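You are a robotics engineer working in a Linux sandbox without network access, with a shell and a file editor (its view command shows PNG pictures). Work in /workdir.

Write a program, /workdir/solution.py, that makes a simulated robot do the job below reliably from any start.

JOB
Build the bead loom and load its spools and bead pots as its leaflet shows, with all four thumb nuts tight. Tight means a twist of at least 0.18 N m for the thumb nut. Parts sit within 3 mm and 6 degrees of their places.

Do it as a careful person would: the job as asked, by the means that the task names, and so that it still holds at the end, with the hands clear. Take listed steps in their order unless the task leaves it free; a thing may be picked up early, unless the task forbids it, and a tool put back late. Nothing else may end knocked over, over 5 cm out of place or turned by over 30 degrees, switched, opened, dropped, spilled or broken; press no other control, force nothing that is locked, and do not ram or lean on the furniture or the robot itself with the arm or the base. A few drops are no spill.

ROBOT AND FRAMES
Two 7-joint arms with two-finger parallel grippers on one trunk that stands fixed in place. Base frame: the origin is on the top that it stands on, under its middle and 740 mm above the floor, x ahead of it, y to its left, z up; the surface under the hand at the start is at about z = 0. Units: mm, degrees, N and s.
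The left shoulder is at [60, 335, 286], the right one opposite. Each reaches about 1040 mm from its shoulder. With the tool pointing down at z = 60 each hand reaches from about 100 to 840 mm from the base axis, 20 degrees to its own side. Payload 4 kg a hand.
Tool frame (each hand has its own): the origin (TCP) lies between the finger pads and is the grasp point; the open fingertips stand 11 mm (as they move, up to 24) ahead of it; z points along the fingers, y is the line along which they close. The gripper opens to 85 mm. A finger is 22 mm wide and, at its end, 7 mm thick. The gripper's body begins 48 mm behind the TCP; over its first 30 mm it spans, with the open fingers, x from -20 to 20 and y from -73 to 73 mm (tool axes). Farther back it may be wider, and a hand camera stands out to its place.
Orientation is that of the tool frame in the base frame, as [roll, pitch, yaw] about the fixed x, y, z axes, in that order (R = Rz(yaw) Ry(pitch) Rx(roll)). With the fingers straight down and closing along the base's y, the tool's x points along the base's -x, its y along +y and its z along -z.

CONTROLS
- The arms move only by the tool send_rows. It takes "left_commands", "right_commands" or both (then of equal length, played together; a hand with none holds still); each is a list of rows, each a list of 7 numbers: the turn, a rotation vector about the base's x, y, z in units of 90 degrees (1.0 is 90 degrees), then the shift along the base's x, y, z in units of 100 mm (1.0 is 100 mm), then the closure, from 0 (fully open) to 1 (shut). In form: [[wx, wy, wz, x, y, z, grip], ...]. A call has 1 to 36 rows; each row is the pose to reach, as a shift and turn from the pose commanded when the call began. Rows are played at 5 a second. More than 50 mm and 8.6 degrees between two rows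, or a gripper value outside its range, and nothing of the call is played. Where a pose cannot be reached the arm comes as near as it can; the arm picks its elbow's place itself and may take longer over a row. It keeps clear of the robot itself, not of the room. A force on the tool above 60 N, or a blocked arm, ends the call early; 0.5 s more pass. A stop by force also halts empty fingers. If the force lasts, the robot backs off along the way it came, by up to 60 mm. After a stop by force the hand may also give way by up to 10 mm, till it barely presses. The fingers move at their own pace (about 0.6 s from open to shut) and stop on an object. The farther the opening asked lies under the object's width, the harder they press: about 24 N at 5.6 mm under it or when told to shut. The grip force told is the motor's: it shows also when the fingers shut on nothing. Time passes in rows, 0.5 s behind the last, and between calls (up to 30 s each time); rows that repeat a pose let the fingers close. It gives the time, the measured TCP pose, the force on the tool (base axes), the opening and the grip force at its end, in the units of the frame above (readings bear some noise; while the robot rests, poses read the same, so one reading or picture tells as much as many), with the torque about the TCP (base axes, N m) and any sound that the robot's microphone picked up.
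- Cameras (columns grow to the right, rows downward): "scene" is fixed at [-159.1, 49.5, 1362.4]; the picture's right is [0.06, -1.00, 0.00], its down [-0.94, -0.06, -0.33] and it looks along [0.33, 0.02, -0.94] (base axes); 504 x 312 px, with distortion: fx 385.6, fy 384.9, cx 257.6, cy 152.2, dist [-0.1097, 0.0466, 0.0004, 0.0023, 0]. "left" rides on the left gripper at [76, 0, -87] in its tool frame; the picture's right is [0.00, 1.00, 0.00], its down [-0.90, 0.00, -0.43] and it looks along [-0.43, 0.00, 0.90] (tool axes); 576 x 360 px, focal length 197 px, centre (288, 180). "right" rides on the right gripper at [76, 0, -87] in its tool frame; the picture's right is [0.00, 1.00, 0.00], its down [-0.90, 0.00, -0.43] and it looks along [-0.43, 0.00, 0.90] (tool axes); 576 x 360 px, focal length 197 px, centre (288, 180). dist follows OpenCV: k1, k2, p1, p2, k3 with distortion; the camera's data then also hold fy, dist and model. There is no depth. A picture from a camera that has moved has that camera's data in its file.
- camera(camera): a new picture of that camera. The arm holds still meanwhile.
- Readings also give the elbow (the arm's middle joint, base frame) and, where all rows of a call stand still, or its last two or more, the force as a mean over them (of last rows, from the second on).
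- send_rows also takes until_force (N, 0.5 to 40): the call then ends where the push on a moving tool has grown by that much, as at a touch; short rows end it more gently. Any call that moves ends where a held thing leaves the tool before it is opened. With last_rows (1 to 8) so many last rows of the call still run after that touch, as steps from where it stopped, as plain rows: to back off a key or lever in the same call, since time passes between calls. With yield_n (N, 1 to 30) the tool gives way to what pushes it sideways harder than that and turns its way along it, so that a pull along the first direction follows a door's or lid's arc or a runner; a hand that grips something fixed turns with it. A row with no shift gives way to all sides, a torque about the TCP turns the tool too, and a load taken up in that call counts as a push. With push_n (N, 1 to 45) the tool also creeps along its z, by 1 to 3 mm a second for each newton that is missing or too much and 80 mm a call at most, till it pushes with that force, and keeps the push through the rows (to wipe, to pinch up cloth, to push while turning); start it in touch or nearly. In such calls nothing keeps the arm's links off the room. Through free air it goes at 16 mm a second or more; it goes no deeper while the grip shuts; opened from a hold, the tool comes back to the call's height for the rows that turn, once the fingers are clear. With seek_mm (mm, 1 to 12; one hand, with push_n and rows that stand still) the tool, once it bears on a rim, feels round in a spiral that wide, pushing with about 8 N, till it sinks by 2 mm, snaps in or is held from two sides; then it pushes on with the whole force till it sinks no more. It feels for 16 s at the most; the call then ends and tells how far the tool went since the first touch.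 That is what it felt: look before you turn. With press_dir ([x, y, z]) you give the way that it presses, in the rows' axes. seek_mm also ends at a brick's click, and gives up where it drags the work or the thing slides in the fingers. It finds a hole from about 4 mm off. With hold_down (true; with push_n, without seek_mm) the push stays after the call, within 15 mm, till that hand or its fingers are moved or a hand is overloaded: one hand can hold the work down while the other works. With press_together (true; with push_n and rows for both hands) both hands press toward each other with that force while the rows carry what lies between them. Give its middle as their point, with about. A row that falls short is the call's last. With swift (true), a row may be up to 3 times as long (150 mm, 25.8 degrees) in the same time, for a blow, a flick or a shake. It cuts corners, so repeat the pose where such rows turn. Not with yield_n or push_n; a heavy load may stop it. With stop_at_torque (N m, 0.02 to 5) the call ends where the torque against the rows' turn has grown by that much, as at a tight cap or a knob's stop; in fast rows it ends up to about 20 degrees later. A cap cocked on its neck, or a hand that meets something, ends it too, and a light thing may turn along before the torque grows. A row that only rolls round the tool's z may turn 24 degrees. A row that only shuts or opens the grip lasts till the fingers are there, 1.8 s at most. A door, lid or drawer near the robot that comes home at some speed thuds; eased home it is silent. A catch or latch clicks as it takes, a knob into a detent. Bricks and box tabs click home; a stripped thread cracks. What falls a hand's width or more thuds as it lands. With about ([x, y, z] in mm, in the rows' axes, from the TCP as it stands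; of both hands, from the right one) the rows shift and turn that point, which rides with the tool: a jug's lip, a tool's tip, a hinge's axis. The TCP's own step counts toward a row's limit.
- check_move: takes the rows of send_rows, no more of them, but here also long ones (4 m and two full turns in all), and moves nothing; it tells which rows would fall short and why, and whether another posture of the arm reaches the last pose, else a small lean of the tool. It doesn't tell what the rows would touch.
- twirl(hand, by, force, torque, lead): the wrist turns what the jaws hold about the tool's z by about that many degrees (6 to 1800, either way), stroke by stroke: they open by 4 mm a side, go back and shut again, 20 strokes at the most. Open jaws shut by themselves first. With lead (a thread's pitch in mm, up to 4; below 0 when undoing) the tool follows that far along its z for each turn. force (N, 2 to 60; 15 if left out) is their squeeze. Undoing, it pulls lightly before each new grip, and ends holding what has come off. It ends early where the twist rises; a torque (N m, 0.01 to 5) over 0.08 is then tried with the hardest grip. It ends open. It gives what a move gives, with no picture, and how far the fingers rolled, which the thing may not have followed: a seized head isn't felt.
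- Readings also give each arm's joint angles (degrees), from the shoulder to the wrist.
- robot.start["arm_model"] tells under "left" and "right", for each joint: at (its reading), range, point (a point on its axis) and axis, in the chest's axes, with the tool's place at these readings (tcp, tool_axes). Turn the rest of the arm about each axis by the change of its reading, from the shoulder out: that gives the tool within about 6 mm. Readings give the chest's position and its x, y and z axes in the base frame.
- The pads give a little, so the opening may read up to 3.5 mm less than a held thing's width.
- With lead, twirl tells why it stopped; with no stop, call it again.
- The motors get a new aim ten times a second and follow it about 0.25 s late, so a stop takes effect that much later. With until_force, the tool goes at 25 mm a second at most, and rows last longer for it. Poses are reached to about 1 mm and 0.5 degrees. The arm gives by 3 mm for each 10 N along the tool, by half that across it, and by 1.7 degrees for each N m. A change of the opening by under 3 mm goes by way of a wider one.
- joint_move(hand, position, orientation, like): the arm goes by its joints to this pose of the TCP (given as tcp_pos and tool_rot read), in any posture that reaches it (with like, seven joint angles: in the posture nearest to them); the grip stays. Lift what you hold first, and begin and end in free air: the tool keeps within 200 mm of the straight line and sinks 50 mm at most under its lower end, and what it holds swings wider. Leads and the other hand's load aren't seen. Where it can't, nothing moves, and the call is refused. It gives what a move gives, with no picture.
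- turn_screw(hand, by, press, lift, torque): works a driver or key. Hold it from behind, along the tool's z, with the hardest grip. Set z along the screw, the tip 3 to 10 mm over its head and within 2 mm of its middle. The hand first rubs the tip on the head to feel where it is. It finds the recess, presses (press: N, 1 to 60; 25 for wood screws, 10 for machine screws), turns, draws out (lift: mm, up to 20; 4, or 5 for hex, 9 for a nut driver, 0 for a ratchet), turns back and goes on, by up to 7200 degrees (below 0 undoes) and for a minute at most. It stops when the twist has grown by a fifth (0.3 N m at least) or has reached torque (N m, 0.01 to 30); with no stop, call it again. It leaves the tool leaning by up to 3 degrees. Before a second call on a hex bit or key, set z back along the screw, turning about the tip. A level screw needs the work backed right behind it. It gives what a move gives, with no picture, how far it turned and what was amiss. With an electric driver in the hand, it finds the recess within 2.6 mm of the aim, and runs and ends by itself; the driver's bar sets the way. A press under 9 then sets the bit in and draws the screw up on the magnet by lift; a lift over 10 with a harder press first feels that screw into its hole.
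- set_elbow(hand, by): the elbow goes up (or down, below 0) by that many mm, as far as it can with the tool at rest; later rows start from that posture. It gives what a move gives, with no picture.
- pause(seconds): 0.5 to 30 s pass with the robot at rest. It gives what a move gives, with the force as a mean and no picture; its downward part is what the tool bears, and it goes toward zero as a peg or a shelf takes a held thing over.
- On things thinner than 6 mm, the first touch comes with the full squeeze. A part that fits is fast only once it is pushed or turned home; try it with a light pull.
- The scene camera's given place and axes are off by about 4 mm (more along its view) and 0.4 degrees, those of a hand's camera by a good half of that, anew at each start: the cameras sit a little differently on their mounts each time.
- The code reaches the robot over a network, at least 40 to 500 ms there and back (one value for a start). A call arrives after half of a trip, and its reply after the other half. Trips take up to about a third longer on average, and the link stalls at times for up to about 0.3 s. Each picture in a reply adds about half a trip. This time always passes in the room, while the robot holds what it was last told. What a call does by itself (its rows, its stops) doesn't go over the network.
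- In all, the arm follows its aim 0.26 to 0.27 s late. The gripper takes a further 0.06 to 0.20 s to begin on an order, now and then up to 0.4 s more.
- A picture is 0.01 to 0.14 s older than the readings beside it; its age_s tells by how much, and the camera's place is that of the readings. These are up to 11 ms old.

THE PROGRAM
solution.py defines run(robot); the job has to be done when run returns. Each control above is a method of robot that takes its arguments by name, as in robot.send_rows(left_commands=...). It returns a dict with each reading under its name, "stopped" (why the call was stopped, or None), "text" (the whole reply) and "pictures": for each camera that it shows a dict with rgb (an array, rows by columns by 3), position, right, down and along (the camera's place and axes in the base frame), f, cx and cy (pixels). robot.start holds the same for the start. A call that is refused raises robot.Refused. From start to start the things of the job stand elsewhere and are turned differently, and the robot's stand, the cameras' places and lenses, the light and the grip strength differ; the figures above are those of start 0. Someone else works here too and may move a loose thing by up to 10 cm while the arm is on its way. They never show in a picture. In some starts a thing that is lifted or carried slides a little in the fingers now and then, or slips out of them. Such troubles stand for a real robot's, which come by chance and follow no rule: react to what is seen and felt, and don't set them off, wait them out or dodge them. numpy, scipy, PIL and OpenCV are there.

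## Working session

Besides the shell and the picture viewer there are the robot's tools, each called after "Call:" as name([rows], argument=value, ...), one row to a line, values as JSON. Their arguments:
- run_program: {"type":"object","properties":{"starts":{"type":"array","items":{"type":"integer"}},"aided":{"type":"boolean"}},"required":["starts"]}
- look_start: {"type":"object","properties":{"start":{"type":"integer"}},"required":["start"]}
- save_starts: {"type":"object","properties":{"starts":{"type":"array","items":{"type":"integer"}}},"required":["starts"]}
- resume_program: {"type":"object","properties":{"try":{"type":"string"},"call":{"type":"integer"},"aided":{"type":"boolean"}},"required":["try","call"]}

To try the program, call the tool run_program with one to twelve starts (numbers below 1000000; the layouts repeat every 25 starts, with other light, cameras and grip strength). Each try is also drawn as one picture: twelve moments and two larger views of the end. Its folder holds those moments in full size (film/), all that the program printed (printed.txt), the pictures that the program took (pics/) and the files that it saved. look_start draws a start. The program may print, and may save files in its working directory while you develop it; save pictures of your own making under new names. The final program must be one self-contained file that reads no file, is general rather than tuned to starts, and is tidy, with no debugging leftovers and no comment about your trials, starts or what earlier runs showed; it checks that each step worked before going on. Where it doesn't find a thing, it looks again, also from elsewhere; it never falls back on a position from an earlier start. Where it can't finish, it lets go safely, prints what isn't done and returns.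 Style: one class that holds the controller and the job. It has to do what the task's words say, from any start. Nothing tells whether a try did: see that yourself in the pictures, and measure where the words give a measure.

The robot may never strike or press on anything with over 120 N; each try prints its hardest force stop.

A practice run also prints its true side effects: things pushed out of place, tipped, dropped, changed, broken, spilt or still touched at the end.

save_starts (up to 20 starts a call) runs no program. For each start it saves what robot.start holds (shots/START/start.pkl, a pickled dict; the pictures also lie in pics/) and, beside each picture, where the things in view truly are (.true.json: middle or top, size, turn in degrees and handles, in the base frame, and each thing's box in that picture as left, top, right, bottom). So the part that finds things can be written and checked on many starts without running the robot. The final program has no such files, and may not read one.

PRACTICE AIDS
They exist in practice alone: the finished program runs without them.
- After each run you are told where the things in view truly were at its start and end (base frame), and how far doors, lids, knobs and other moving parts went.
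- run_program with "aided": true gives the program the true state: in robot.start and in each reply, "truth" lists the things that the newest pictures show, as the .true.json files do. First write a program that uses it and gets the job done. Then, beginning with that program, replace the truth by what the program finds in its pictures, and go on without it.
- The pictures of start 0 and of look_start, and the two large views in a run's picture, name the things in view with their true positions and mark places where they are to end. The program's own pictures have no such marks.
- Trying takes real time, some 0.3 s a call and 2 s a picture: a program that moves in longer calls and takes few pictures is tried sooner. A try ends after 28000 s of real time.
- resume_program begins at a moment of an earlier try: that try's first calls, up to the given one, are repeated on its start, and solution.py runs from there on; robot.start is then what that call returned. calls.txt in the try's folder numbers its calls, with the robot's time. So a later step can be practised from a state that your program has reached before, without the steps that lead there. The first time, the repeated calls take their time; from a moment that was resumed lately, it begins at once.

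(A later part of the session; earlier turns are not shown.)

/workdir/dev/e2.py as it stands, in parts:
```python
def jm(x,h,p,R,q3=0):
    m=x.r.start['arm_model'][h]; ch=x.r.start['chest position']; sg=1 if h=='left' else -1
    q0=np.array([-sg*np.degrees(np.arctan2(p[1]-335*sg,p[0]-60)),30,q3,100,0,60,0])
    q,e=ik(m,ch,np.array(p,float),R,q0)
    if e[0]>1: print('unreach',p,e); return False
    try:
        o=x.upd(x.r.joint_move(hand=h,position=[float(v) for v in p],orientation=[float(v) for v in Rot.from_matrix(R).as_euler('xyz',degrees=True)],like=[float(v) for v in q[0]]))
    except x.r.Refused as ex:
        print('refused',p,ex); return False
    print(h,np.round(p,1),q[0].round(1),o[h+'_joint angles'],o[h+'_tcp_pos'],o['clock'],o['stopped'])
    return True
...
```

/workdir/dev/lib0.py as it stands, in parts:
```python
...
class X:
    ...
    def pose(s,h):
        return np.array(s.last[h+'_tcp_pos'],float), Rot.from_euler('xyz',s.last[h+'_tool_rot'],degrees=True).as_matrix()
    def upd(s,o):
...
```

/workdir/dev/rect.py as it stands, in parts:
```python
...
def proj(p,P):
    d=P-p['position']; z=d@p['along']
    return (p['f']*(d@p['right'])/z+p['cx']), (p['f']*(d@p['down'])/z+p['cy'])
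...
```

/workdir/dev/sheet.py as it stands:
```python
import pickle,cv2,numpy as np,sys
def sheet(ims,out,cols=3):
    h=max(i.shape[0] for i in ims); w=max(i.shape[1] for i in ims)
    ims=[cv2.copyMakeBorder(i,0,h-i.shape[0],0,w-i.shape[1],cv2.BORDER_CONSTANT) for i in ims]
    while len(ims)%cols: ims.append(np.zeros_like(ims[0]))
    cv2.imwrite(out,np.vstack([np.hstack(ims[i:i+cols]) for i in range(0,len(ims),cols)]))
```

View /workdir/v/a.png

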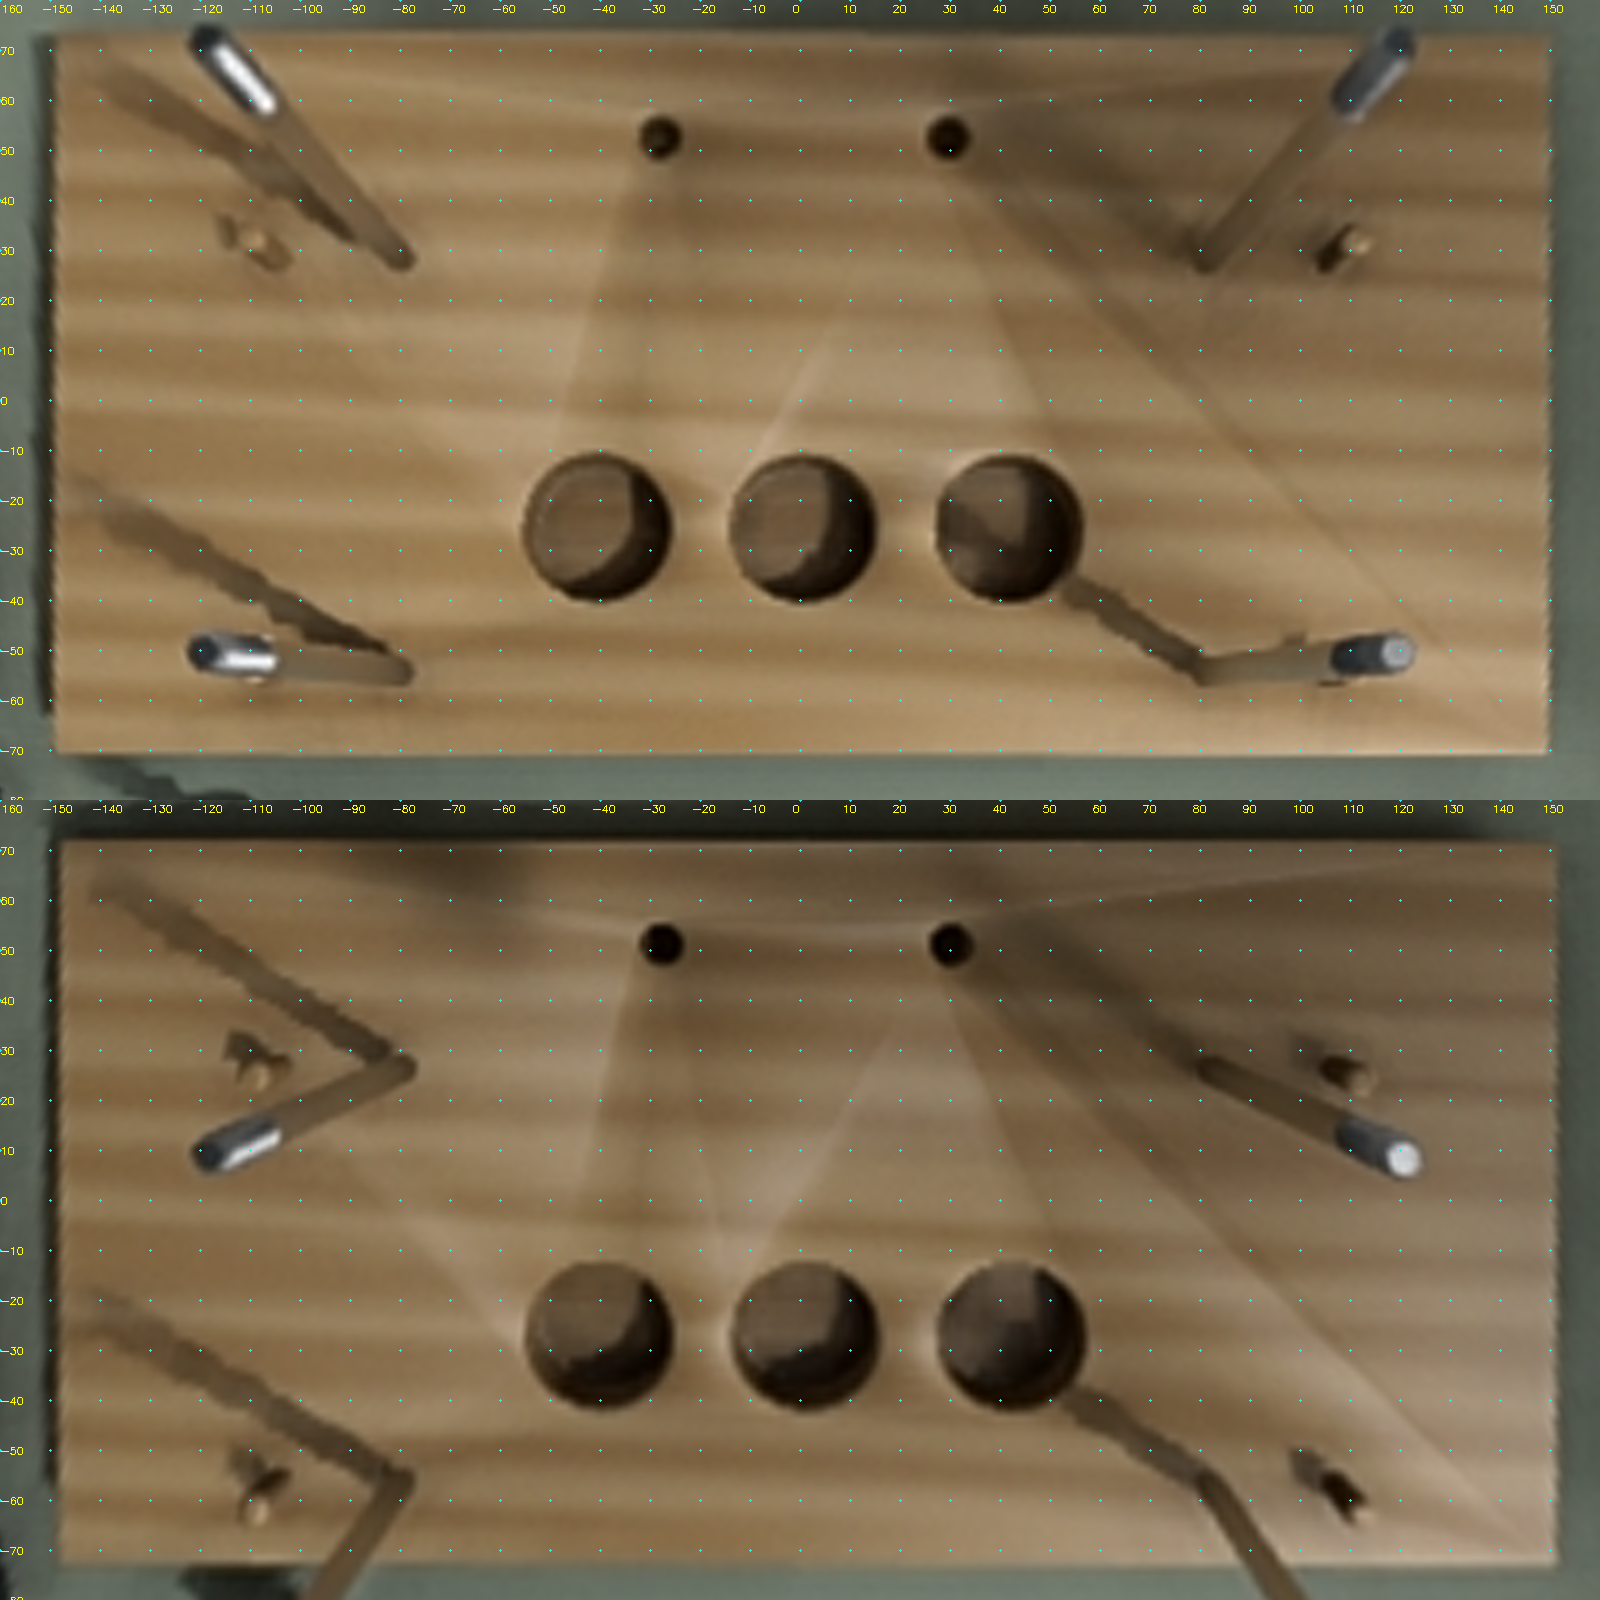

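View /workdir/v/b.png

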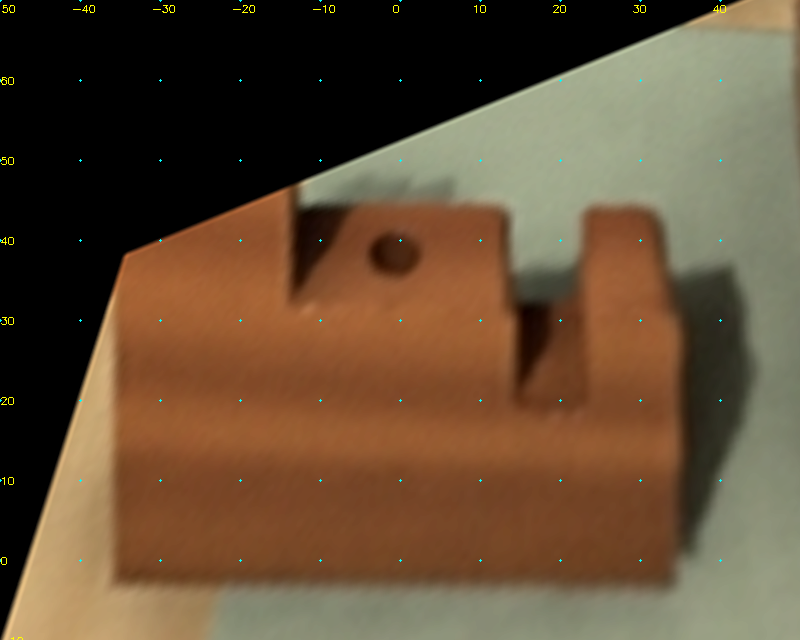

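```bash
cd /workdir; cat > dev/meas.py <<'EOF'
import pickle,cv2,numpy as np
from scipy.spatial.transform import Rotation as Rot
from scipy.optimize import least_squares
from sheet import sheet
np.set_printoptions(precision=2,suppress=True,linewidth=170)
def T(p=(0,0,0),w=(0,0,0)):
    M=np.eye(4); M[:3,:3]=Rot.from_rotvec(w,degrees=True).as_matrix(); M[:3,3]=p; return M
def ap(M,P): return P@M[:3,:3].T+M[:3,3]
def camT(p):
    M=np.eye(4); R=np.array([p['right'],p['down'],p['along']]).T; M[:3,:3]=Rot.from_matrix(R).as_matrix(); M[:3,3]=p['position']; return M
def toolT(st,h):
    M=np.eye(4); M[:3,:3]=Rot.from_euler('xyz',st[h+'_tool_rot'],degrees=True).as_matrix(); M[:3,3]=st[h+'_tcp_pos']; return M
def pr(C,P,f=196.6):
    q=(P-C[:3,3])@C[:3,:3]; return f*q[:,:2]/q[:,2:]+[288,180]
# edges: ('seg',a,b,n) ('circ',c,r,n) ('sil',xy,r,z0,z1,n) ; solids: ('box',lo,hi) ('cyl',xy,r,z0,z1)
def edges(E,eye):
    P=[];D=[];I=[]
    for k,e in enumerate(E):
        if e[0]=='seg':
            a,b=np.array(e[1],float),np.array(e[2],float); t=np.linspace(0,1,e[3]+2)[1:-1,None]
            p=a+(b-a)*t; d=np.tile((b-a)/np.linalg.norm(b-a),(len(p),1))
        elif e[0]=='circ':
            t=np.arange(e[3])*2*np.pi/e[3]; p=np.array(e[1])+e[2]*np.c_[np.cos(t),np.sin(t),0*t]; d=np.c_[-np.sin(t),np.cos(t),0*t]
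        else:
            v=eye[:2]-e[1]; a=np.arctan2(v[1],v[0]); b=np.arccos(min(1,e[2]/np.linalg.norm(v))); z=np.linspace(e[3],e[4],e[5]+2)[1:-1]
            p=np.vstack([np.c_[0*z+e[1][0]+e[2]*np.cos(a+s*b),0*z+e[1][1]+e[2]*np.sin(a+s*b),z] for s in (1,-1)]); d=np.repeat([[0,0,-1.],[0,0,1]],len(z),0)
        P.append(p);D.append(d);I+= [k]*len(p)
    return np.vstack(P),np.vstack(D),np.array(I)
def visible(S,eye,P,sh=0.12):
    d=P-eye; d=np.where(np.abs(d)<1e-9,1e-9,d); vis=np.ones(len(P),bool)
    for s in S:
        if s[0]=='box':
            a=(np.array(s[1])+sh-eye)/d; b=(np.array(s[2])-sh-eye)/d; t0=np.minimum(a,b).max(1); t1=np.maximum(a,b).min(1)
        else:
            o=eye[:2]-s[1]; A=(d[:,:2]**2).sum(1); B=d[:,:2]@o; disc=B*B-A*(o@o-(s[2]-sh)**2); r=np.sqrt(np.maximum(disc,0))
            a=(s[3]+sh-eye[2])/d[:,2]; b=(s[4]-sh-eye[2])/d[:,2]
            t0=np.maximum((-B-r)/A,np.minimum(a,b)); t1=np.minimum((-B+r)/A,np.maximum(a,b))
        vis&=~((t0<t1)&(t0<1))
    return vis
def openmask():
    m=np.ones((360,576),'u1')
    pts=np.array([(40,0),(275,265),(370,295),(440,300),(470,345),(525,345),(610,465),(665,465),(675,385),(605,220),(610,130),(720,185),(1010,185),(1120,130),(1125,225),(1055,385),(1070,465),(1115,465),(1210,345),(1260,335),(1295,295),(1360,295),(1450,275),(1700,0)])/3
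    cv2.fillPoly(m,[np.round([575,359]-pts).astype('i4')],0); return cv2.erode(m,np.ones((5,5)))
MASK=openmask()
def match(img,uv,n,reach):
    s=np.arange(-reach-1,reach+1.01,0.25); t=np.c_[-n[:,1],n[:,0]]
    prof=0
    for k in (-0.7,0,0.7):
        q=(uv[:,None]+s[None,:,None]*n[:,None]+k*t[:,None]).astype('f4'); prof=prof+cv2.remap(img,q[...,0],q[...,1],cv2.INTER_CUBIC)/3
    g=np.linalg.norm(prof[:,4:]-prof[:,:-4],axis=2); s=s[2:-2]
    pk=(g[:,1:-1]>g[:,:-2])&(g[:,1:-1]>=g[:,2:])
    sc=np.where(pk,np.minimum(g[:,1:-1],25)*np.exp(-0.7*(s[1:-1]/reach)**2),0); k=sc.argmax(1)+1; i=np.arange(len(k))
    a,b,c=g[i,k-1],g[i,k],g[i,k+1]; off=s[k]+0.25*0.5*(a-c)/np.minimum(a-2*b+c,-1e-6)
    return off,np.where(sc.max(1)>0,b,0)
def bundle(views,items,x0,free,reaches=(5,4,3,2,2,1.5),src='cam',draw=None,prior=None):
    """items: list of (fn(x)->(M,E,S), view idx list); x dict; mounts x['left'], x['right']"""
    x={k:np.array(v,float) for k,v in x0.items()}
    def cam(v,x):
        m=x[v['cam']]
        if src=='cam': return camT(v['pic'])@T(m[:3],m[3:6])
        N=np.eye(4); N[:3,:3]=np.array([[0,1,0],[-0.9027,0,-0.4303],[-0.4303,0,0.9027]]).T; N[:3,3]=[75.7,0,-87]
        return toolT(v['last'],v['cam'])@N@T(m[:3],m[3:6])
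    def pp(v,x,P): return pr(cam(v,x),P,x['f'])+x['c']
    def pack(x): return np.concatenate([np.ravel(x[k]) for k in free])
    def unpack(z):
        y=dict(x); i=0
        for k in free: n=x[k].size; y[k]=z[i:i+n].reshape(x[k].shape); i+=n
        return y
    for reach in reaches:
        obs=[]
        for ii,(fn,idx) in enumerate(items):
            M,E,S=fn(x)
            for j in idx:
                v=views[j]; C=cam(v,x); eye=ap(np.linalg.inv(M),C[None,:3,3])[0]
                P,D,I=edges(E,eye); uv=pp(v,x,ap(M,P)); t=pp(v,x,ap(M,P+0.1*D))-uv; ln=np.linalg.norm(t,axis=1); n=np.c_[t[:,1],-t[:,0]]/ln[:,None]
                ok=visible(S,eye,P)&(uv[:,0]>6)&(uv[:,0]<570)&(uv[:,1]>6)&(uv[:,1]<354)&(((ap(M,P)-C[:3,3])@C[:3,2])>20)
                ok[ok]&=v.get('mask',MASK)[uv[ok,1].astype(int),uv[ok,0].astype(int)]>0
                if ok.sum()<3: continue
                off,g=match(v['pic']['rgb'].astype('f4'),uv[ok],n[ok],reach); w=np.clip((g-3)/12,0,1)
                obs.append((ii,j,ok,uv[ok]+off[:,None]*n[ok],n[ok],w,eye,I[ok]))
        def res(z,split=False):
            y=unpack(z); out=[]; mod=[fn(y) for fn,_ in items]
            for ii,j,ok,tg,n,w,eye,I in obs:
                M,E,S=mod[ii]; out.append(((pp(views[j],y,ap(M,edges(E,eye)[0][ok]))-tg)*n).sum(1)*(1 if split else w))
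            return out if split else np.concatenate(out+[0.02*(z-z0)])
        z0=pack(x)
        r=least_squares(res,z0,loss='cauchy',f_scale=reach/5,diff_step=None,max_nfev=8); x=unpack(r.x)
    rs=res(r.x,True)
    allr=np.concatenate([a[o[5]>0.5] for a,o in zip(rs,obs)]); print('median abs',np.median(np.abs(allr)),'n',len(allr))
    for k in free: print(k,x[k])
    if draw:
        ims=[]
        for (ii,j,ok,tg,n,w,eye,I),a in zip(obs,rs):
            uv=tg+a[:,None]*n; c=(uv.max(0)+uv.min(0))/2; sz=(uv.max(0)-uv.min(0)).max()+16; s=draw[1]/sz
            A=np.array([[s,0,draw[1]/2-s*c[0]],[0,s,draw[1]/2-s*c[1]]])
            im=cv2.warpAffine(np.ascontiguousarray(views[j]['pic']['rgb'][...,::-1]),A,(draw[1],draw[1]),flags=cv2.INTER_CUBIC)
            im=(255*(im/255.)**0.7).astype('u1')
            for u,ww,aa in zip(uv,w,a): cv2.circle(im,tuple(np.round(A@[*u,1]).astype(int)),1,(0,255,0) if ww>0.3 and abs(aa)<0.5 else (0,0,255),-1)
            cv2.putText(im,str(j),(5,20),0,0.6,(255,255,255),2); ims.append(im)
        sheet(ims[:draw[3]],draw[0],draw[2])
    return x,obs,rs
def boxedges(lo,hi,step=5,n=None,bottom=True):
    E=[]
    for ax in range(3):
        o=[i for i in range(3) if i!=ax]
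        for i in (lo,hi):
            for j in (lo,hi):
                a=np.array(lo,float); a[o[0]]=i[o[0]]; a[o[1]]=j[o[1]]; b=a.copy(); b[ax]=hi[ax]
                if not bottom and ax!=2 and j is lo: continue
                E.append(('seg',a,b,n[ax]))
    return E
EOF
cat > /tmp/m1.py <<'EOF'
import sys; sys.path.insert(0,'dev')
from meas import *
L=pickle.load(open('runs/005_start1/log.pkl','rb'))
def base(pk):
  def fn(x):
    h=float(x['h']); M=T(x[pk][:3],[x['tilt'][0],x['tilt'][1],0])@T(w=[0,0,x[pk][3]])
    lo,hi=(-145,-70,0),(145,70,h)
    E=boxedges(lo,hi,n=(40,20,2),bottom=False); S=[('box',lo,hi)]
    w=x['well']; p=x['pin']; s=x['stud']
    for k in (-1,0,1): E.append(('circ',(k*w[0],w[1],h),w[2],24))
    for k in (-1,1):
        E.append(('circ',(k*p[0],p[1],h),p[2],10))
        for v in (s[1],s[2]):
            E+=[('sil',np.array((k*s[0],v)),s[3],h,x['top']-2,10),('circ',(k*s[0],v,x['top']),s[3]-0.3,8)]; S.append(('cyl',np.array((k*s[0],v)),s[3],h,x['top']))
            d=x['dowel']; E+=[('sil',np.array((k*d[0],v)),d[1],h,d[2],3)]
    return M,E,S
  return fn
x0=dict(left=np.zeros(6),right=np.zeros(6),f=196.6,c=[-0.5,-0.5],h=18,well=[40,-26,14.3],pin=[28,50,4.2],stud=[78,26,-54,3],top=94,dowel=[103,3,28],pl=[359,205,0,-90],pr=[359,205,0,-90],tilt=[0,0])
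it=[(base('pl'),list(range(14))),(base('pr'),list(range(50,56)))]
for src in ('cam','tool'):
    x,obs,rs=bundle(L,it,x0,['left','right','pl','pr','h','well','pin','stud','top','dowel','f'],src=src,draw=('v/a.png',900,2,4))
    if src=='cam': pickle.dump(x,open('dev/x1.pkl','wb'))
EOF
time python3 /tmp/m1.py
```

```text
median abs 0.2038059210970794 n 2214
left [  0.08 -12.09  26.45  -0.07  -0.18  -0.17]
right [ -5.71 -15.71  34.35   0.01   2.6   -5.32]
pl [359.66 204.26  -3.68 -89.95]
pr [358.85 205.12 -19.64 -84.12]
h -6.238346776631259
well [ 39.93 -25.99  14.49]
pin [27.96 49.88  4.13]
stud [ 78.01  25.82 -54.15   2.89]
top 72.47060593720761
dowel [101.49   2.6   49.38]
f 196.07415240171014
median abs 0.1442822470775777 n 6237
left [-0.01  1.18 -1.55 -0.01 -0.15 -0.22]
right [  9.51  43.13 -89.03   0.    -3.4    7.18]
pl [359.06 204.95  -2.92 -89.98]
pr [359.12 204.79  87.36 -98.03]
h 26.432492481627488
well [ 39.94 -26.    14.49]
pin [27.96 49.85  4.13]
stud [ 78.02  25.97 -54.01   2.88]
top 102.12177567110984
dowel [102.02   2.88  41.61]
f 196.72699849722252
real	0m54.544s
user	1m0.811s
sys	0m0.302s
```

View /workdir/v/a.png

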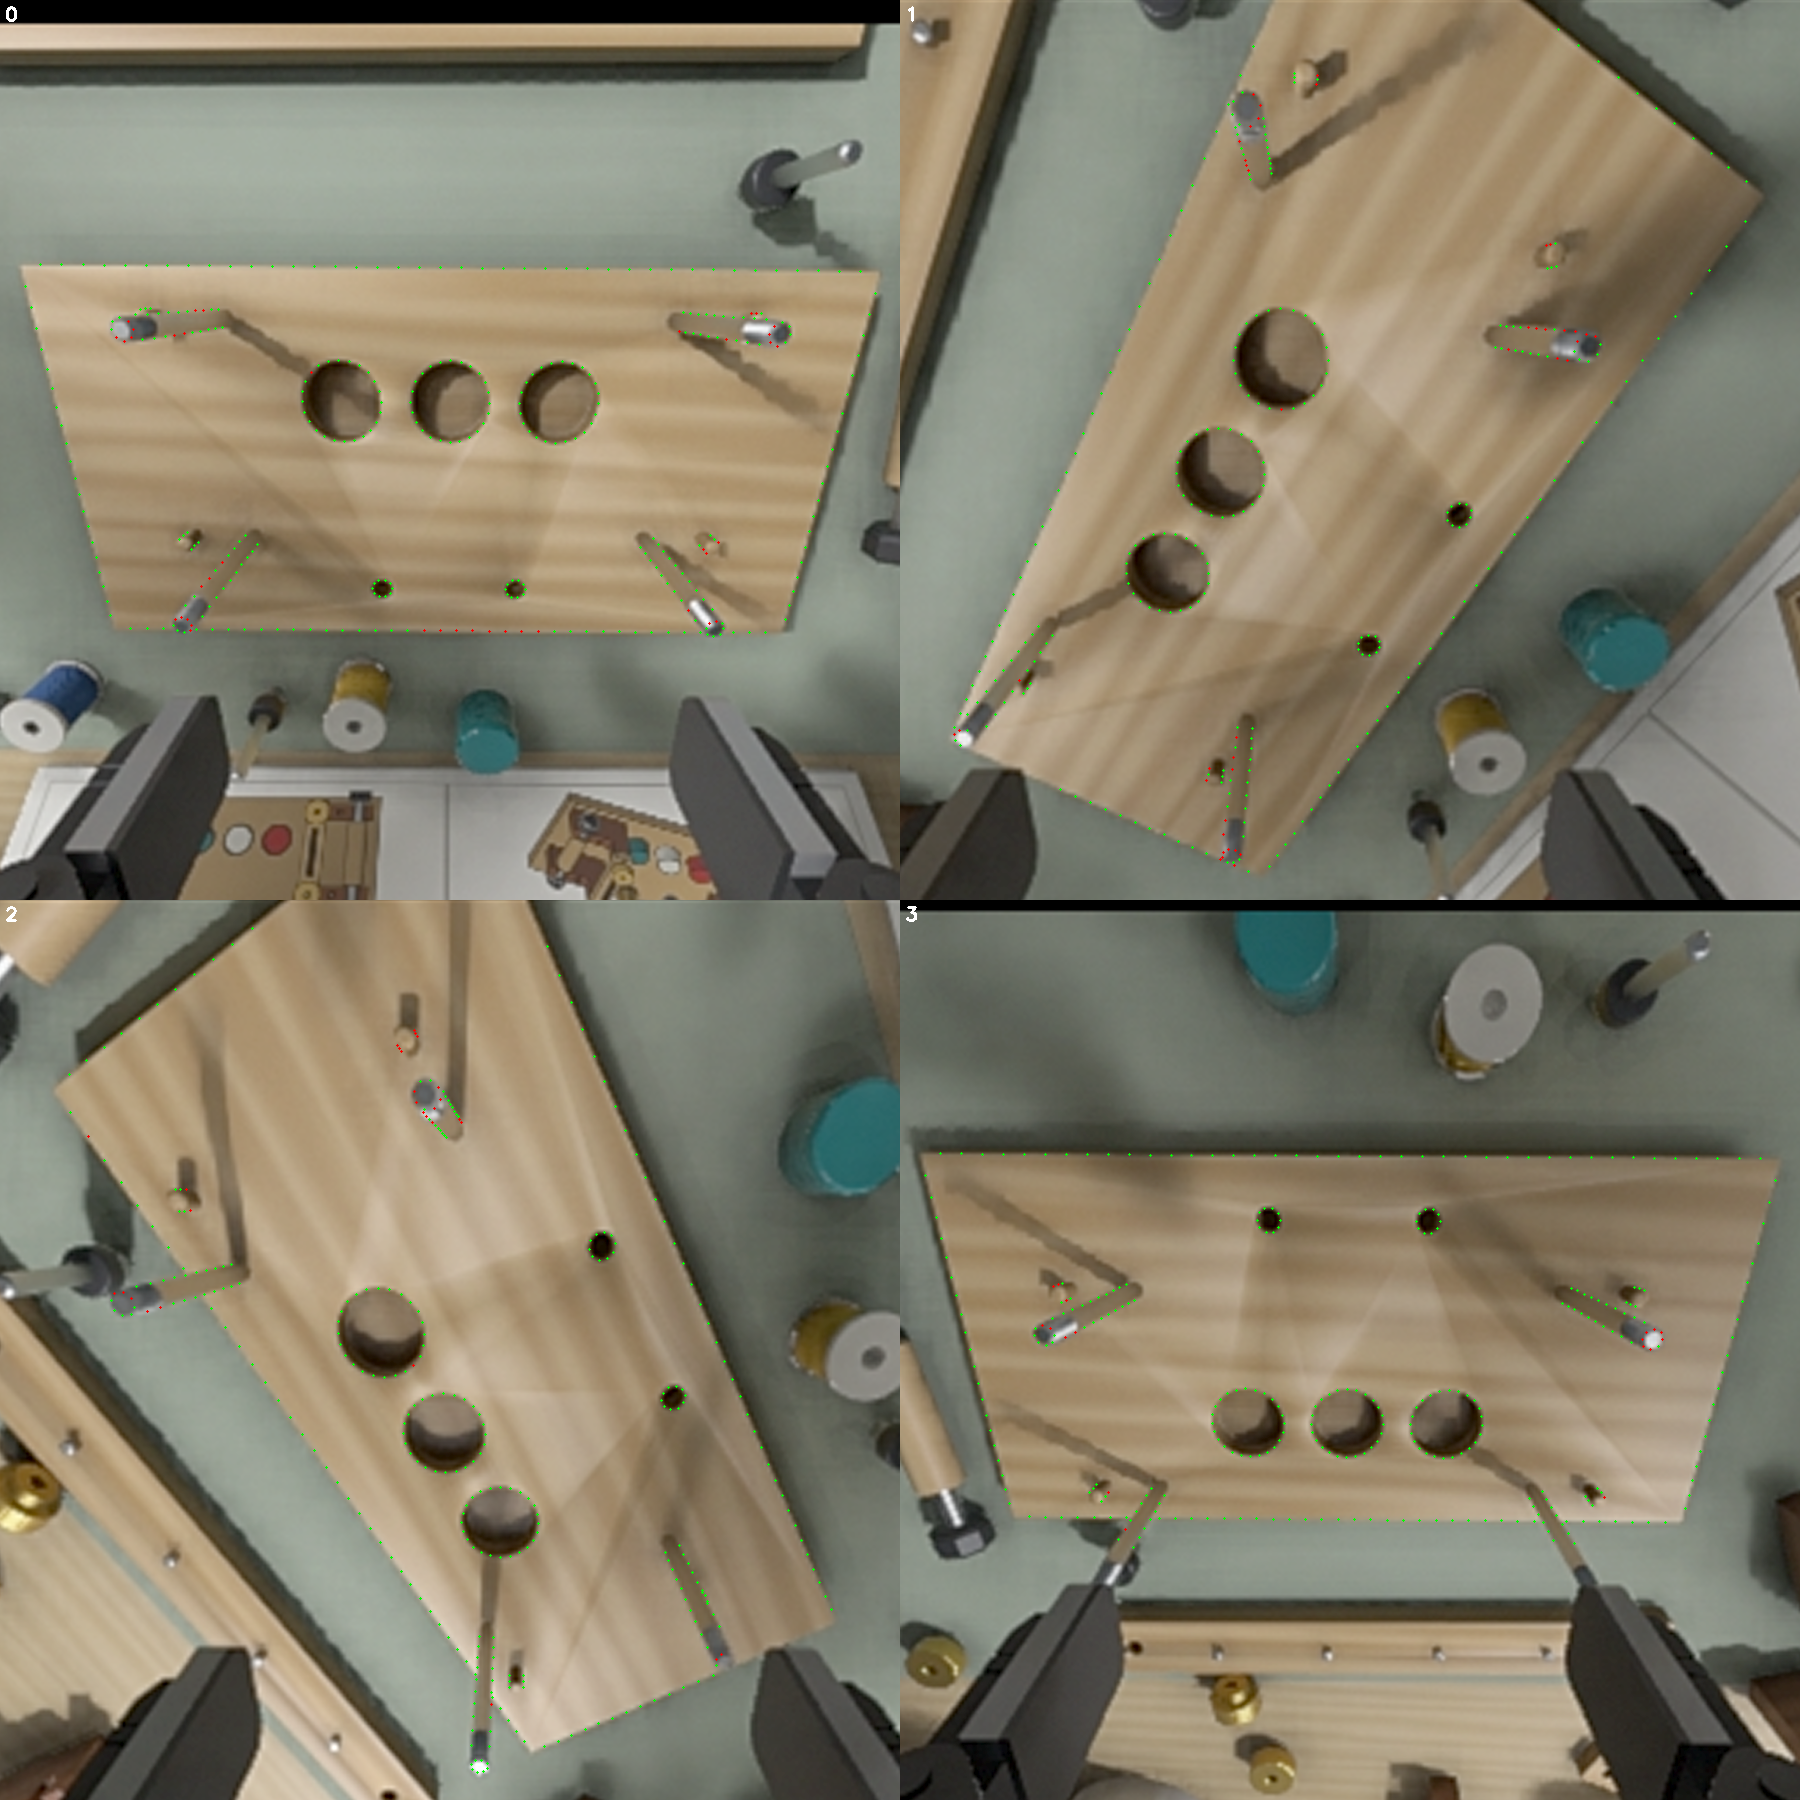

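```bash
cd /workdir; cat > /tmp/m1.py <<'EOF'
import sys; sys.path.insert(0,'dev')
from meas import *
L=pickle.load(open('runs/005_start1/log.pkl','rb'))
def base(pk):
  def fn(x):
    h=float(x['h']); M=T([*x[pk][:2],0],[x['tilt'][0],x['tilt'][1],0])@T(w=[0,0,x[pk][2]])
    lo,hi=(-145,-70,0),(145,70,h)
    E=boxedges(lo,hi,n=(40,20,2),bottom=False); S=[('box',lo,hi)]
    w=x['well']; p=x['pin']; s=x['stud']
    for k in (-1,0,1): E.append(('circ',(k*w[0],w[1],h),w[2],24))
    for k in (-1,1):
        E.append(('circ',(k*p[0],p[1],h),p[2],10))
        for v in (s[1],s[2]):
            E+=[('sil',np.array((k*s[0],v)),s[3],h,x['top']-2,10),('circ',(k*s[0],v,x['top']),s[3]-0.3,8)]; S.append(('cyl',np.array((k*s[0],v)),s[3],h,x['top']))
            d=x['dowel']; E+=[('sil',np.array((k*d[0],v)),d[1],h,30,3)]
    return M,E,S
  return fn
x0=dict(left=np.zeros(6),right=np.zeros(6),f=196.6,c=[-0.5,-0.5],h=18,well=[40,-26,14.5],pin=[28,50,4.2],stud=[78,26,-54,3],top=94,dowel=[102,3],pl=[359,205,-90],pr=[359,205,-90],tilt=[0,0])
it=[(base('pl'),list(range(14))),(base('pr'),list(range(50,56)))]
for src,fr in (('tool',['f']),('cam',['f','tilt','top']),('cam',[])):
    x,obs,rs=bundle(L,it,x0,['left','right','pl','pr','well','pin','stud','dowel']+fr,src=src,reaches=(4,2.5,1.5))
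    if src=='cam': pickle.dump(x,open('dev/x1.pkl','wb'))
EOF
time python3 /tmp/m1.py
cat > /tmp/m2.py <<'EOF'
import sys; sys.path.insert(0,'dev')
from meas import *
L=pickle.load(open('runs/005_start1/log.pkl','rb')); x0=pickle.load(open('dev/x1.pkl','rb'))
def P3(p): return T([p[0],p[1],0],[0,0,p[2]])
def cheek(pk):
  def fn(x):
    a,b,c,hm,hs,h1,h2,r,he=x['ck']; w=8
    pts=[(-35.5,0),(-35.5,52),(a,52),(a,hm),(b,hm),(b,hs),(c,hs),(c,he),(35.5,he),(35.5,0)]; ns=[8,6,3,7,3,2,3,3,6,12]
    E=[]
    for i,(u,z) in enumerate(pts):
        u2,z2=pts[(i+1)%10]
        for y in (-w,w): E.append(('seg',(u,y,z),(u2,y,z2),ns[i]))
        E.append(('seg',(u,-w,z),(u,w,z),5))
    E+=[('circ',(h1,0,52),r,12),('circ',(h2,0,hm),r,12)]
    S=[('box',(-35.5,-w,0),(a,w,52)),('box',(a-1,-w,0),(b,w,hm)),('box',(b-1,-w,0),(c+1,w,hs)),('box',(c,-w,0),(35.5,w,he))]
    return P3(x[pk]),E,S
  return fn
x0.update(ck=[-14,14.5,24,35,22,-24.5,-0.5,3.3,35],c1=[263,-13,27],c2=[186,-46,-76])
bundle(L,[(cheek('c1'),[30,31,32,33,39,50,53]),(cheek('c2'),[34,35,36,37,30,32,33])],x0,['ck','c1','c2'],reaches=(4,3,2,1.5),draw=('v/a.png',450,4,16))
def comb(pk):
  def fn(x):
    h,d,r=x['cb']; lo,hi=(-10,-52,0),(10,52,h)
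    return P3(x[pk]),boxedges(lo,hi,n=(5,20,2))+[('circ',(0,k*d,h),r,12) for k in (-1,1)],[('box',lo,hi)]
  return fn
x0.update(cb=[12,40,3.5],c1=[361,468,38])
bundle(L,[(comb('c1'),[22,23,24,25,26,28,29])],x0,['cb','c1'],reaches=(4,3,2,1.5),draw=('v/b.png',450,4,16))
def lathe(cyl,n=24):
    E=[];S=[]
    for r,z0,z1 in cyl: E+=[('circ',(0,0,z0),r,n),('circ',(0,0,z1),r,n),('sil',np.zeros(2),r,z0,z1,6)]; S.append(('cyl',np.zeros(2),r,z0,z1))
    return E,S
def roller(pk):
  def fn(x):
    rb,lb,ra,la,rk,le,z=x['ro']
    E,S=lathe([(rb,-lb,lb),(ra,lb,la),(ra,-la,-lb),(rk,la,le),(rk,-le,-la)])
    return P3(x[pk])@T([0,0,z],[90,0,0]),E,S
  return fn
x0.update(ro=[10,31,4.5,52,11.5,63,11.3],c1=[332,385,-84],c2=[451,-69,-33])
bundle(L,[(roller('c1'),[26,27,28,29,10,11,12,13]),(roller('c2'),[42,43,44,45,38,41])],x0,['ro','c1','c2'],reaches=(4,3,2,1.5),draw=('v/c.png',450,4,16))
EOF
time python3 /tmp/m2.py
```

```text
median abs 0.15802985696166602 n 6231
left [-0.03 -1.14  3.13 -0.   -0.15 -0.22]
right [13.23  2.77 -2.47  0.04 -4.82 10.09]
pl [359.06 204.95 -89.98]
pr [ 358.98  204.87 -101.24]
well [ 39.94 -26.01  14.49]
pin [27.97 49.85  4.13]
stud [ 78.01  25.97 -54.     2.87]
dowel [101.93   2.85]
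f 196.99207403057483
median abs 0.1363647286789093 n 6207
left [ 0.04 -1.15  2.8  -0.   -0.18 -0.16]
right [-6.91  1.77 -3.65  0.    3.05 -6.35]
pl [359.46 204.19 -89.97]
pr [358.77 205.06 -82.99]
well [ 39.93 -26.01  14.48]
pin [27.97 49.87  4.13]
stud [ 78.04  26.   -54.02   2.92]
dowel [101.97   2.84]
f 197.36848404288904
tilt [-0.03  0.06]
top 92.89362949624758
median abs 0.13876437591010748 n 6235
left [ 0.08 -1.04  3.6   0.03 -0.19 -0.17]
right [-6.07  1.9  -2.79  0.05  2.74 -5.7 ]
pl [359.45 204.19 -89.97]
pr [358.77 205.05 -83.72]
well [ 39.93 -25.99  14.49]
pin [27.96 49.88  4.13]
stud [ 77.98  26.04 -53.92   2.87]
dowel [101.94   2.83]
median abs 0.6182147295062531 n 1123
ck [-14.38  14.    24.21  32.57  21.81 -24.6    1.26   3.39  34.2 ]
c1 [262.47 -13.63  30.02]
c2 [185.79 -46.16 -73.86]
median abs 0.20922933937971738 n 694
cb [12.16 40.02  3.53]
c1 [361.06 467.15  38.47]
median abs 0.40960777491709643 n 2058
ro [ 9.99 30.34  4.02 52.1  12.52 61.55 12.53]
c1 [332.26 383.81 -83.54]
c2 [450.31 -69.59 -30.53]
real	0m38.892s
user	0m40.687s
sys	0m0.244s

real	0m14.939s
user	0m18.029s
sys	0m0.207s
```

View /workdir/v/a.png

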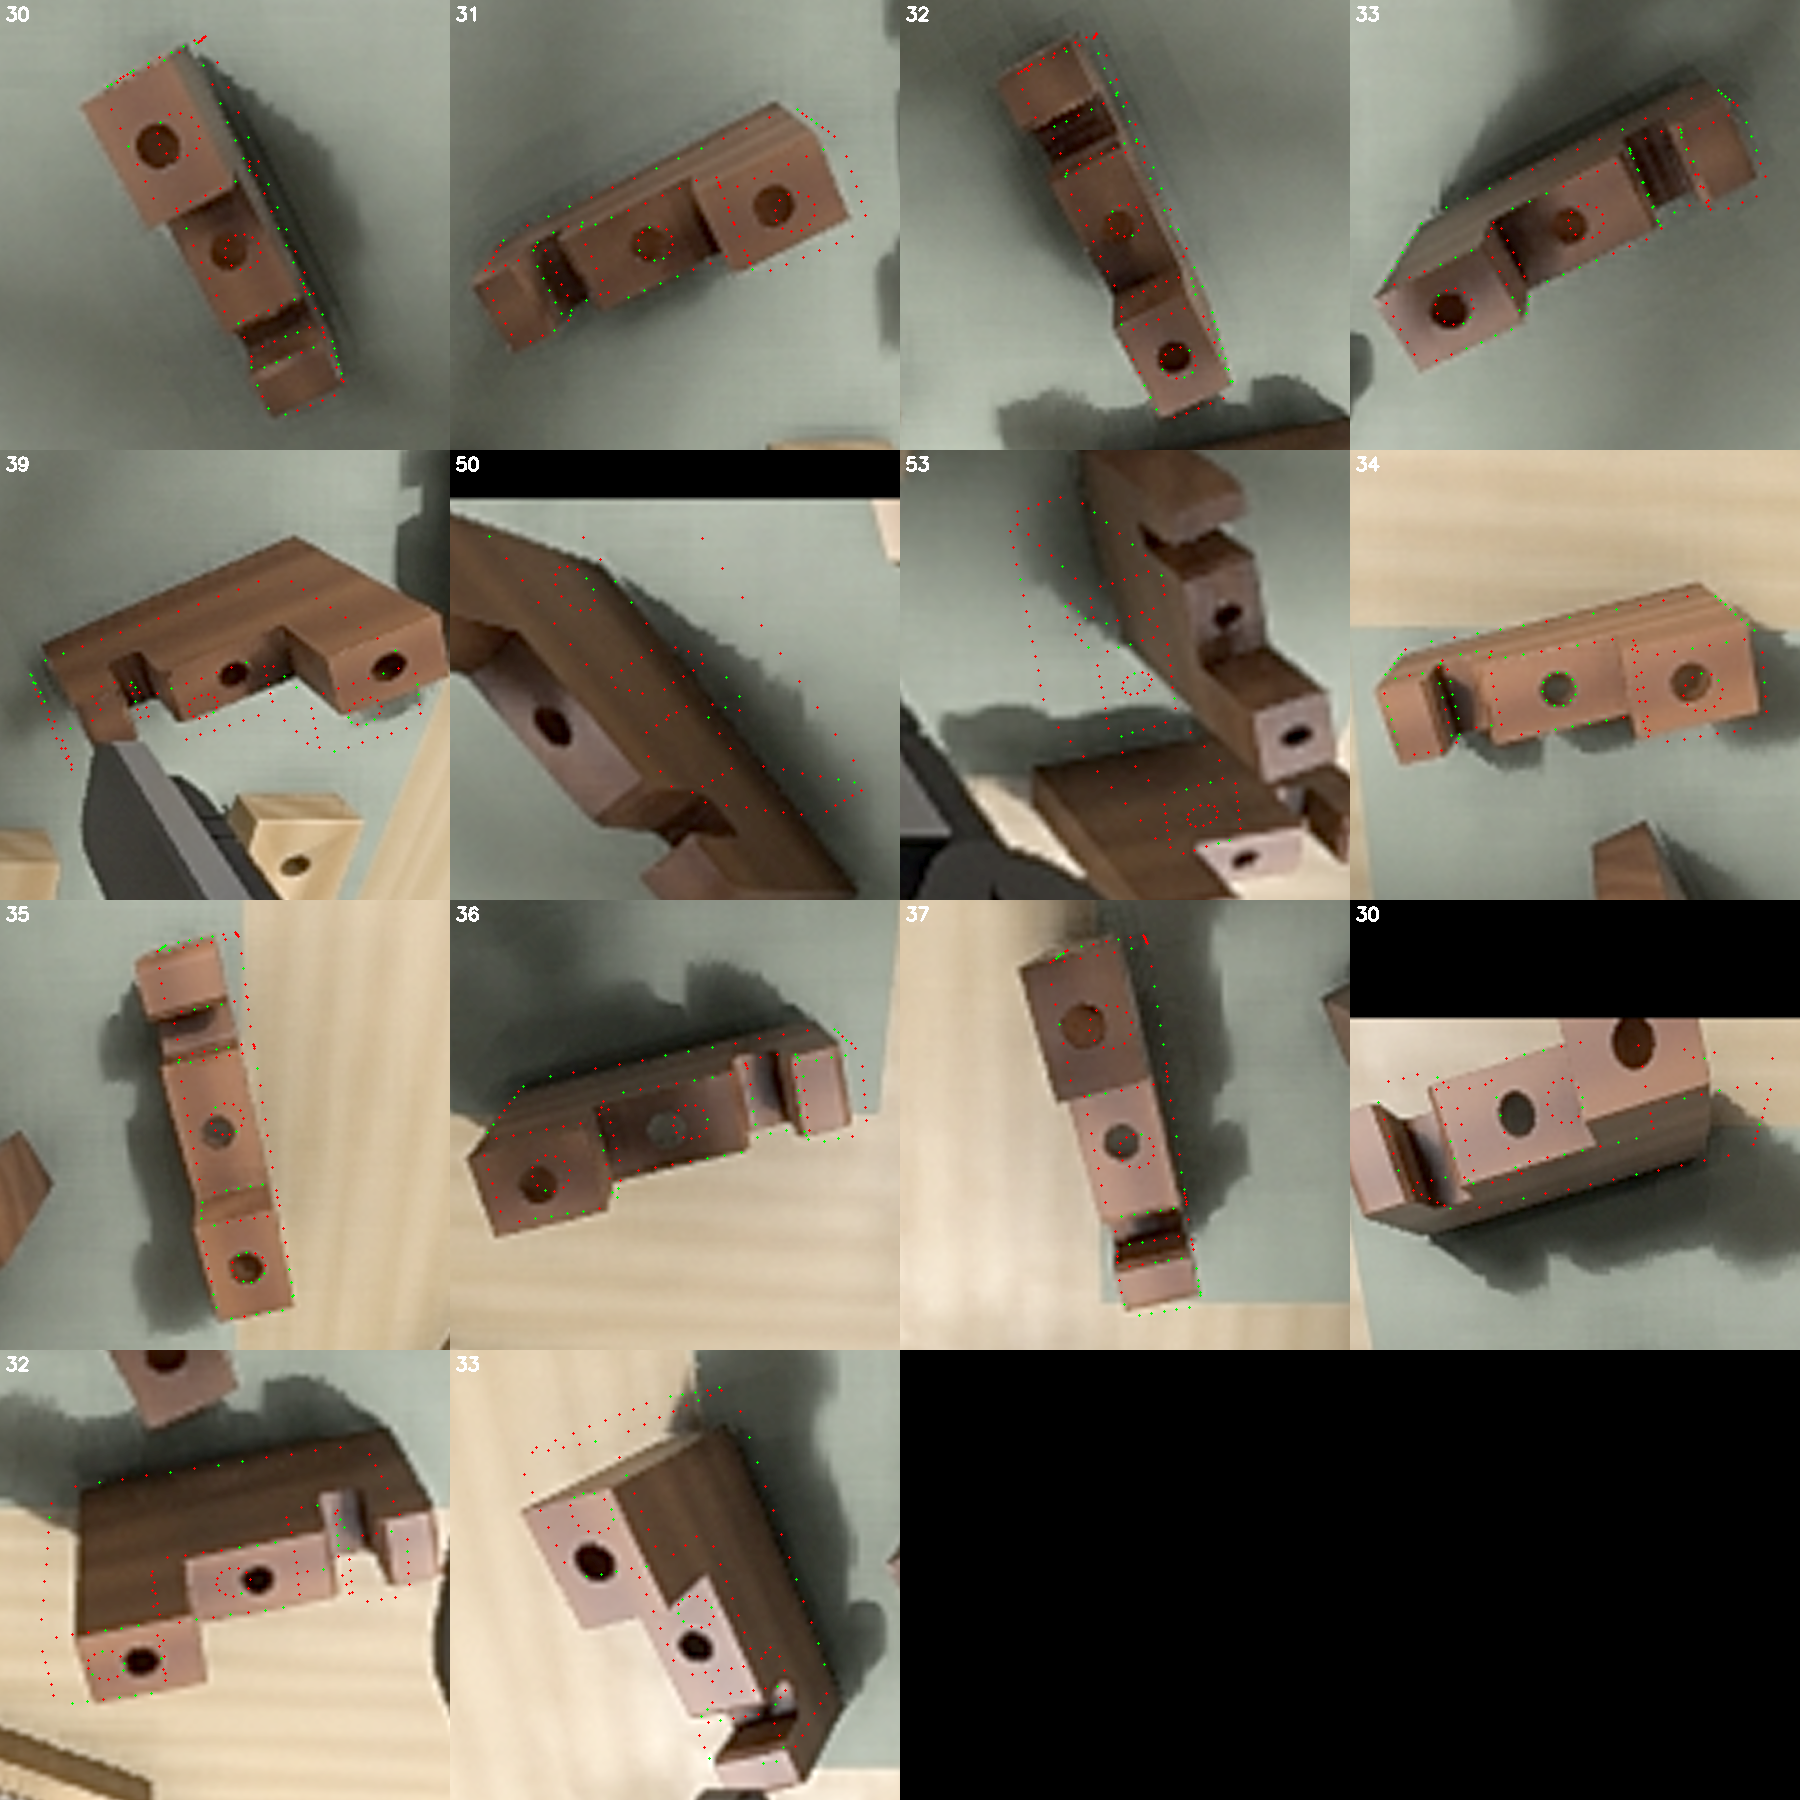

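```bash
cd /workdir; sed -i "s/list(range(50,56)))\]/list(range(46,56))+[31,33,38,39,41])]/; s/for src,fr in .*/for src,fr in (('tool',[]),('cam',['f','tilt']),('cam',[])):/" /tmp/m1.py; python3 /tmp/m1.py
cat >> /tmp/m2.py <<'EOF'
def rev(pk,key,hole=None):
  def fn(x):
    d=x[key]; n=(len(d)+1)//2; rs=d[:n]; zs=[0,*d[n:],x[key+'h']]
    E,S=lathe([(rs[i],zs[i],zs[i+1]) for i in range(n)])
    if hole: E.append(('circ',(0,0,zs[-1]),float(x[hole]),12))
    return T([*x[pk],0]),E,S
  return fn
x0.update(pot=[13.5,14,26],poth=31,c1=[356,-53],c2=[485,223])
bundle(L,[(rev('c1','pot'),[38,39,40,41,30,43,44]),(rev('c2','pot'),[18,19,20,21,0,1,2,4,5])],x0,['pot','poth','c1','c2'],reaches=(3,2,1.5),draw=('v/d.png',300,6,16))
x0.update(sp=[13.5,11,13.5,2,34],sph=36,hr=3.5,c1=[467,164])
bundle(L,[(rev('c1','sp','hr'),[14,16,17,18,19,20,21,0,2,3,4,5,6,7,8,9])],x0,['sp','sph','hr','c1'],reaches=(3,2,1.5),draw=('v/e.png',300,6,16))
x0.update(pn=[4,8,3,12,22],pnh=62,c1=[473,121],c2=[264,307])
bundle(L,[(rev('c1','pn'),[14,15,16,17,2,3,5,6,7,8,9]),(rev('c2','pn'),[0,2,4,5,10,11,12,13,26,27,29])],x0,['pn','pnh','c1','c2'],reaches=(3,2,1.5),draw=('v/f.png',300,6,18))
x0.update(nt=[10,13,6],nth=16,hr=3,c1=[124,245])
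bundle(L,[(rev('c1','nt','hr'),[46,47,48,49,3,11,12,52,53])],x0,['nt','nth','hr','c1'],reaches=(3,2,1.5),draw=('v/g.png',300,6,18))
import cv2
sheet([cv2.imread(f'v/{k}.png') for k in 'de'],'v/d.png',1)
sheet([cv2.imread(f'v/{k}.png') for k in 'fg'],'v/f.png',1)
EOF
python3 /tmp/m2.py
```

```text
median abs 0.1631732116306776 n 7138
left [-0.03 -1.12  3.51  0.01 -0.15 -0.22]
right [ 1.1   1.32 -2.75 -0.01 -0.   -0.09]
pl [359.07 204.95 -89.98]
pr [359.01 204.92 -89.98]
well [ 39.96 -26.04  14.5 ]
pin [27.98 49.86  4.14]
stud [ 78.    25.96 -53.99   2.88]
dowel [101.91   2.83]
median abs 0.14764708607840069 n 7137
left [ 0.09 -1.1   3.15  0.01 -0.19 -0.17]
right [ 0.91  1.68 -3.48  0.04  0.01 -0.02]
pl [359.48 204.18 -89.97]
pr [358.77 205.01 -90.02]
well [ 39.94 -26.05  14.49]
pin [27.97 49.83  4.13]
stud [ 78.01  25.99 -53.98   2.88]
dowel [101.97   2.83]
f 197.02422702645154
tilt [-0.02  0.03]
median abs 0.14994811729404786 n 7147
left [ 0.08 -1.06  3.59  0.02 -0.19 -0.17]
right [ 0.9   1.66 -3.06  0.03  0.01 -0.02]
pl [359.47 204.19 -89.97]
pr [358.76 205.02 -90.02]
well [ 39.94 -26.04  14.49]
pin [27.97 49.84  4.13]
stud [ 78.    26.01 -53.94   2.88]
dowel [101.98   2.84]
median abs 0.2476411853818054 n 1825
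ck [-13.48  14.98  24.17  35.6   23.1  -24.43  -0.37   3.43  34.25]
c1 [262.91 -13.37  27.13]
c2 [185.45 -45.52 -76.38]
median abs 0.21113478903362387 n 694
cb [12.16 40.02  3.53]
c1 [361.06 467.16  38.47]
median abs 0.3177267407356791 n 2321
ro [ 9.97 30.43  4.04 52.   12.54 61.43 12.55]
c1 [332.27 383.81 -83.52]
c2 [450.17 -69.55 -33.14]
median abs 0.27269576570446946 n 1155
pot [13.46 14.02 30.55]
poth 30.64475765068821
c1 [355.39 -52.59]
c2 [485.06 222.13]
median abs 0.23309954484401635 n 1780
sp [13.34 12.02 13.61  3.38 34.61]
sph 36.20935458061379
hr 3.5254017934177666
c1 [467.03 163.51]
median abs 0.2254035878148346 n 2131
pn [ 3.3   7.71  2.87 14.42 22.93]
pnh 61.443111100747466
c1 [473.44 119.96]
c2 [264.13 305.91]
median abs 0.3142168609717471 n 559
nt [ 8.39 12.53  6.45]
nth 17.046929104185203
hr 2.9192881096443974
c1 [124.05 244.8 ]
```

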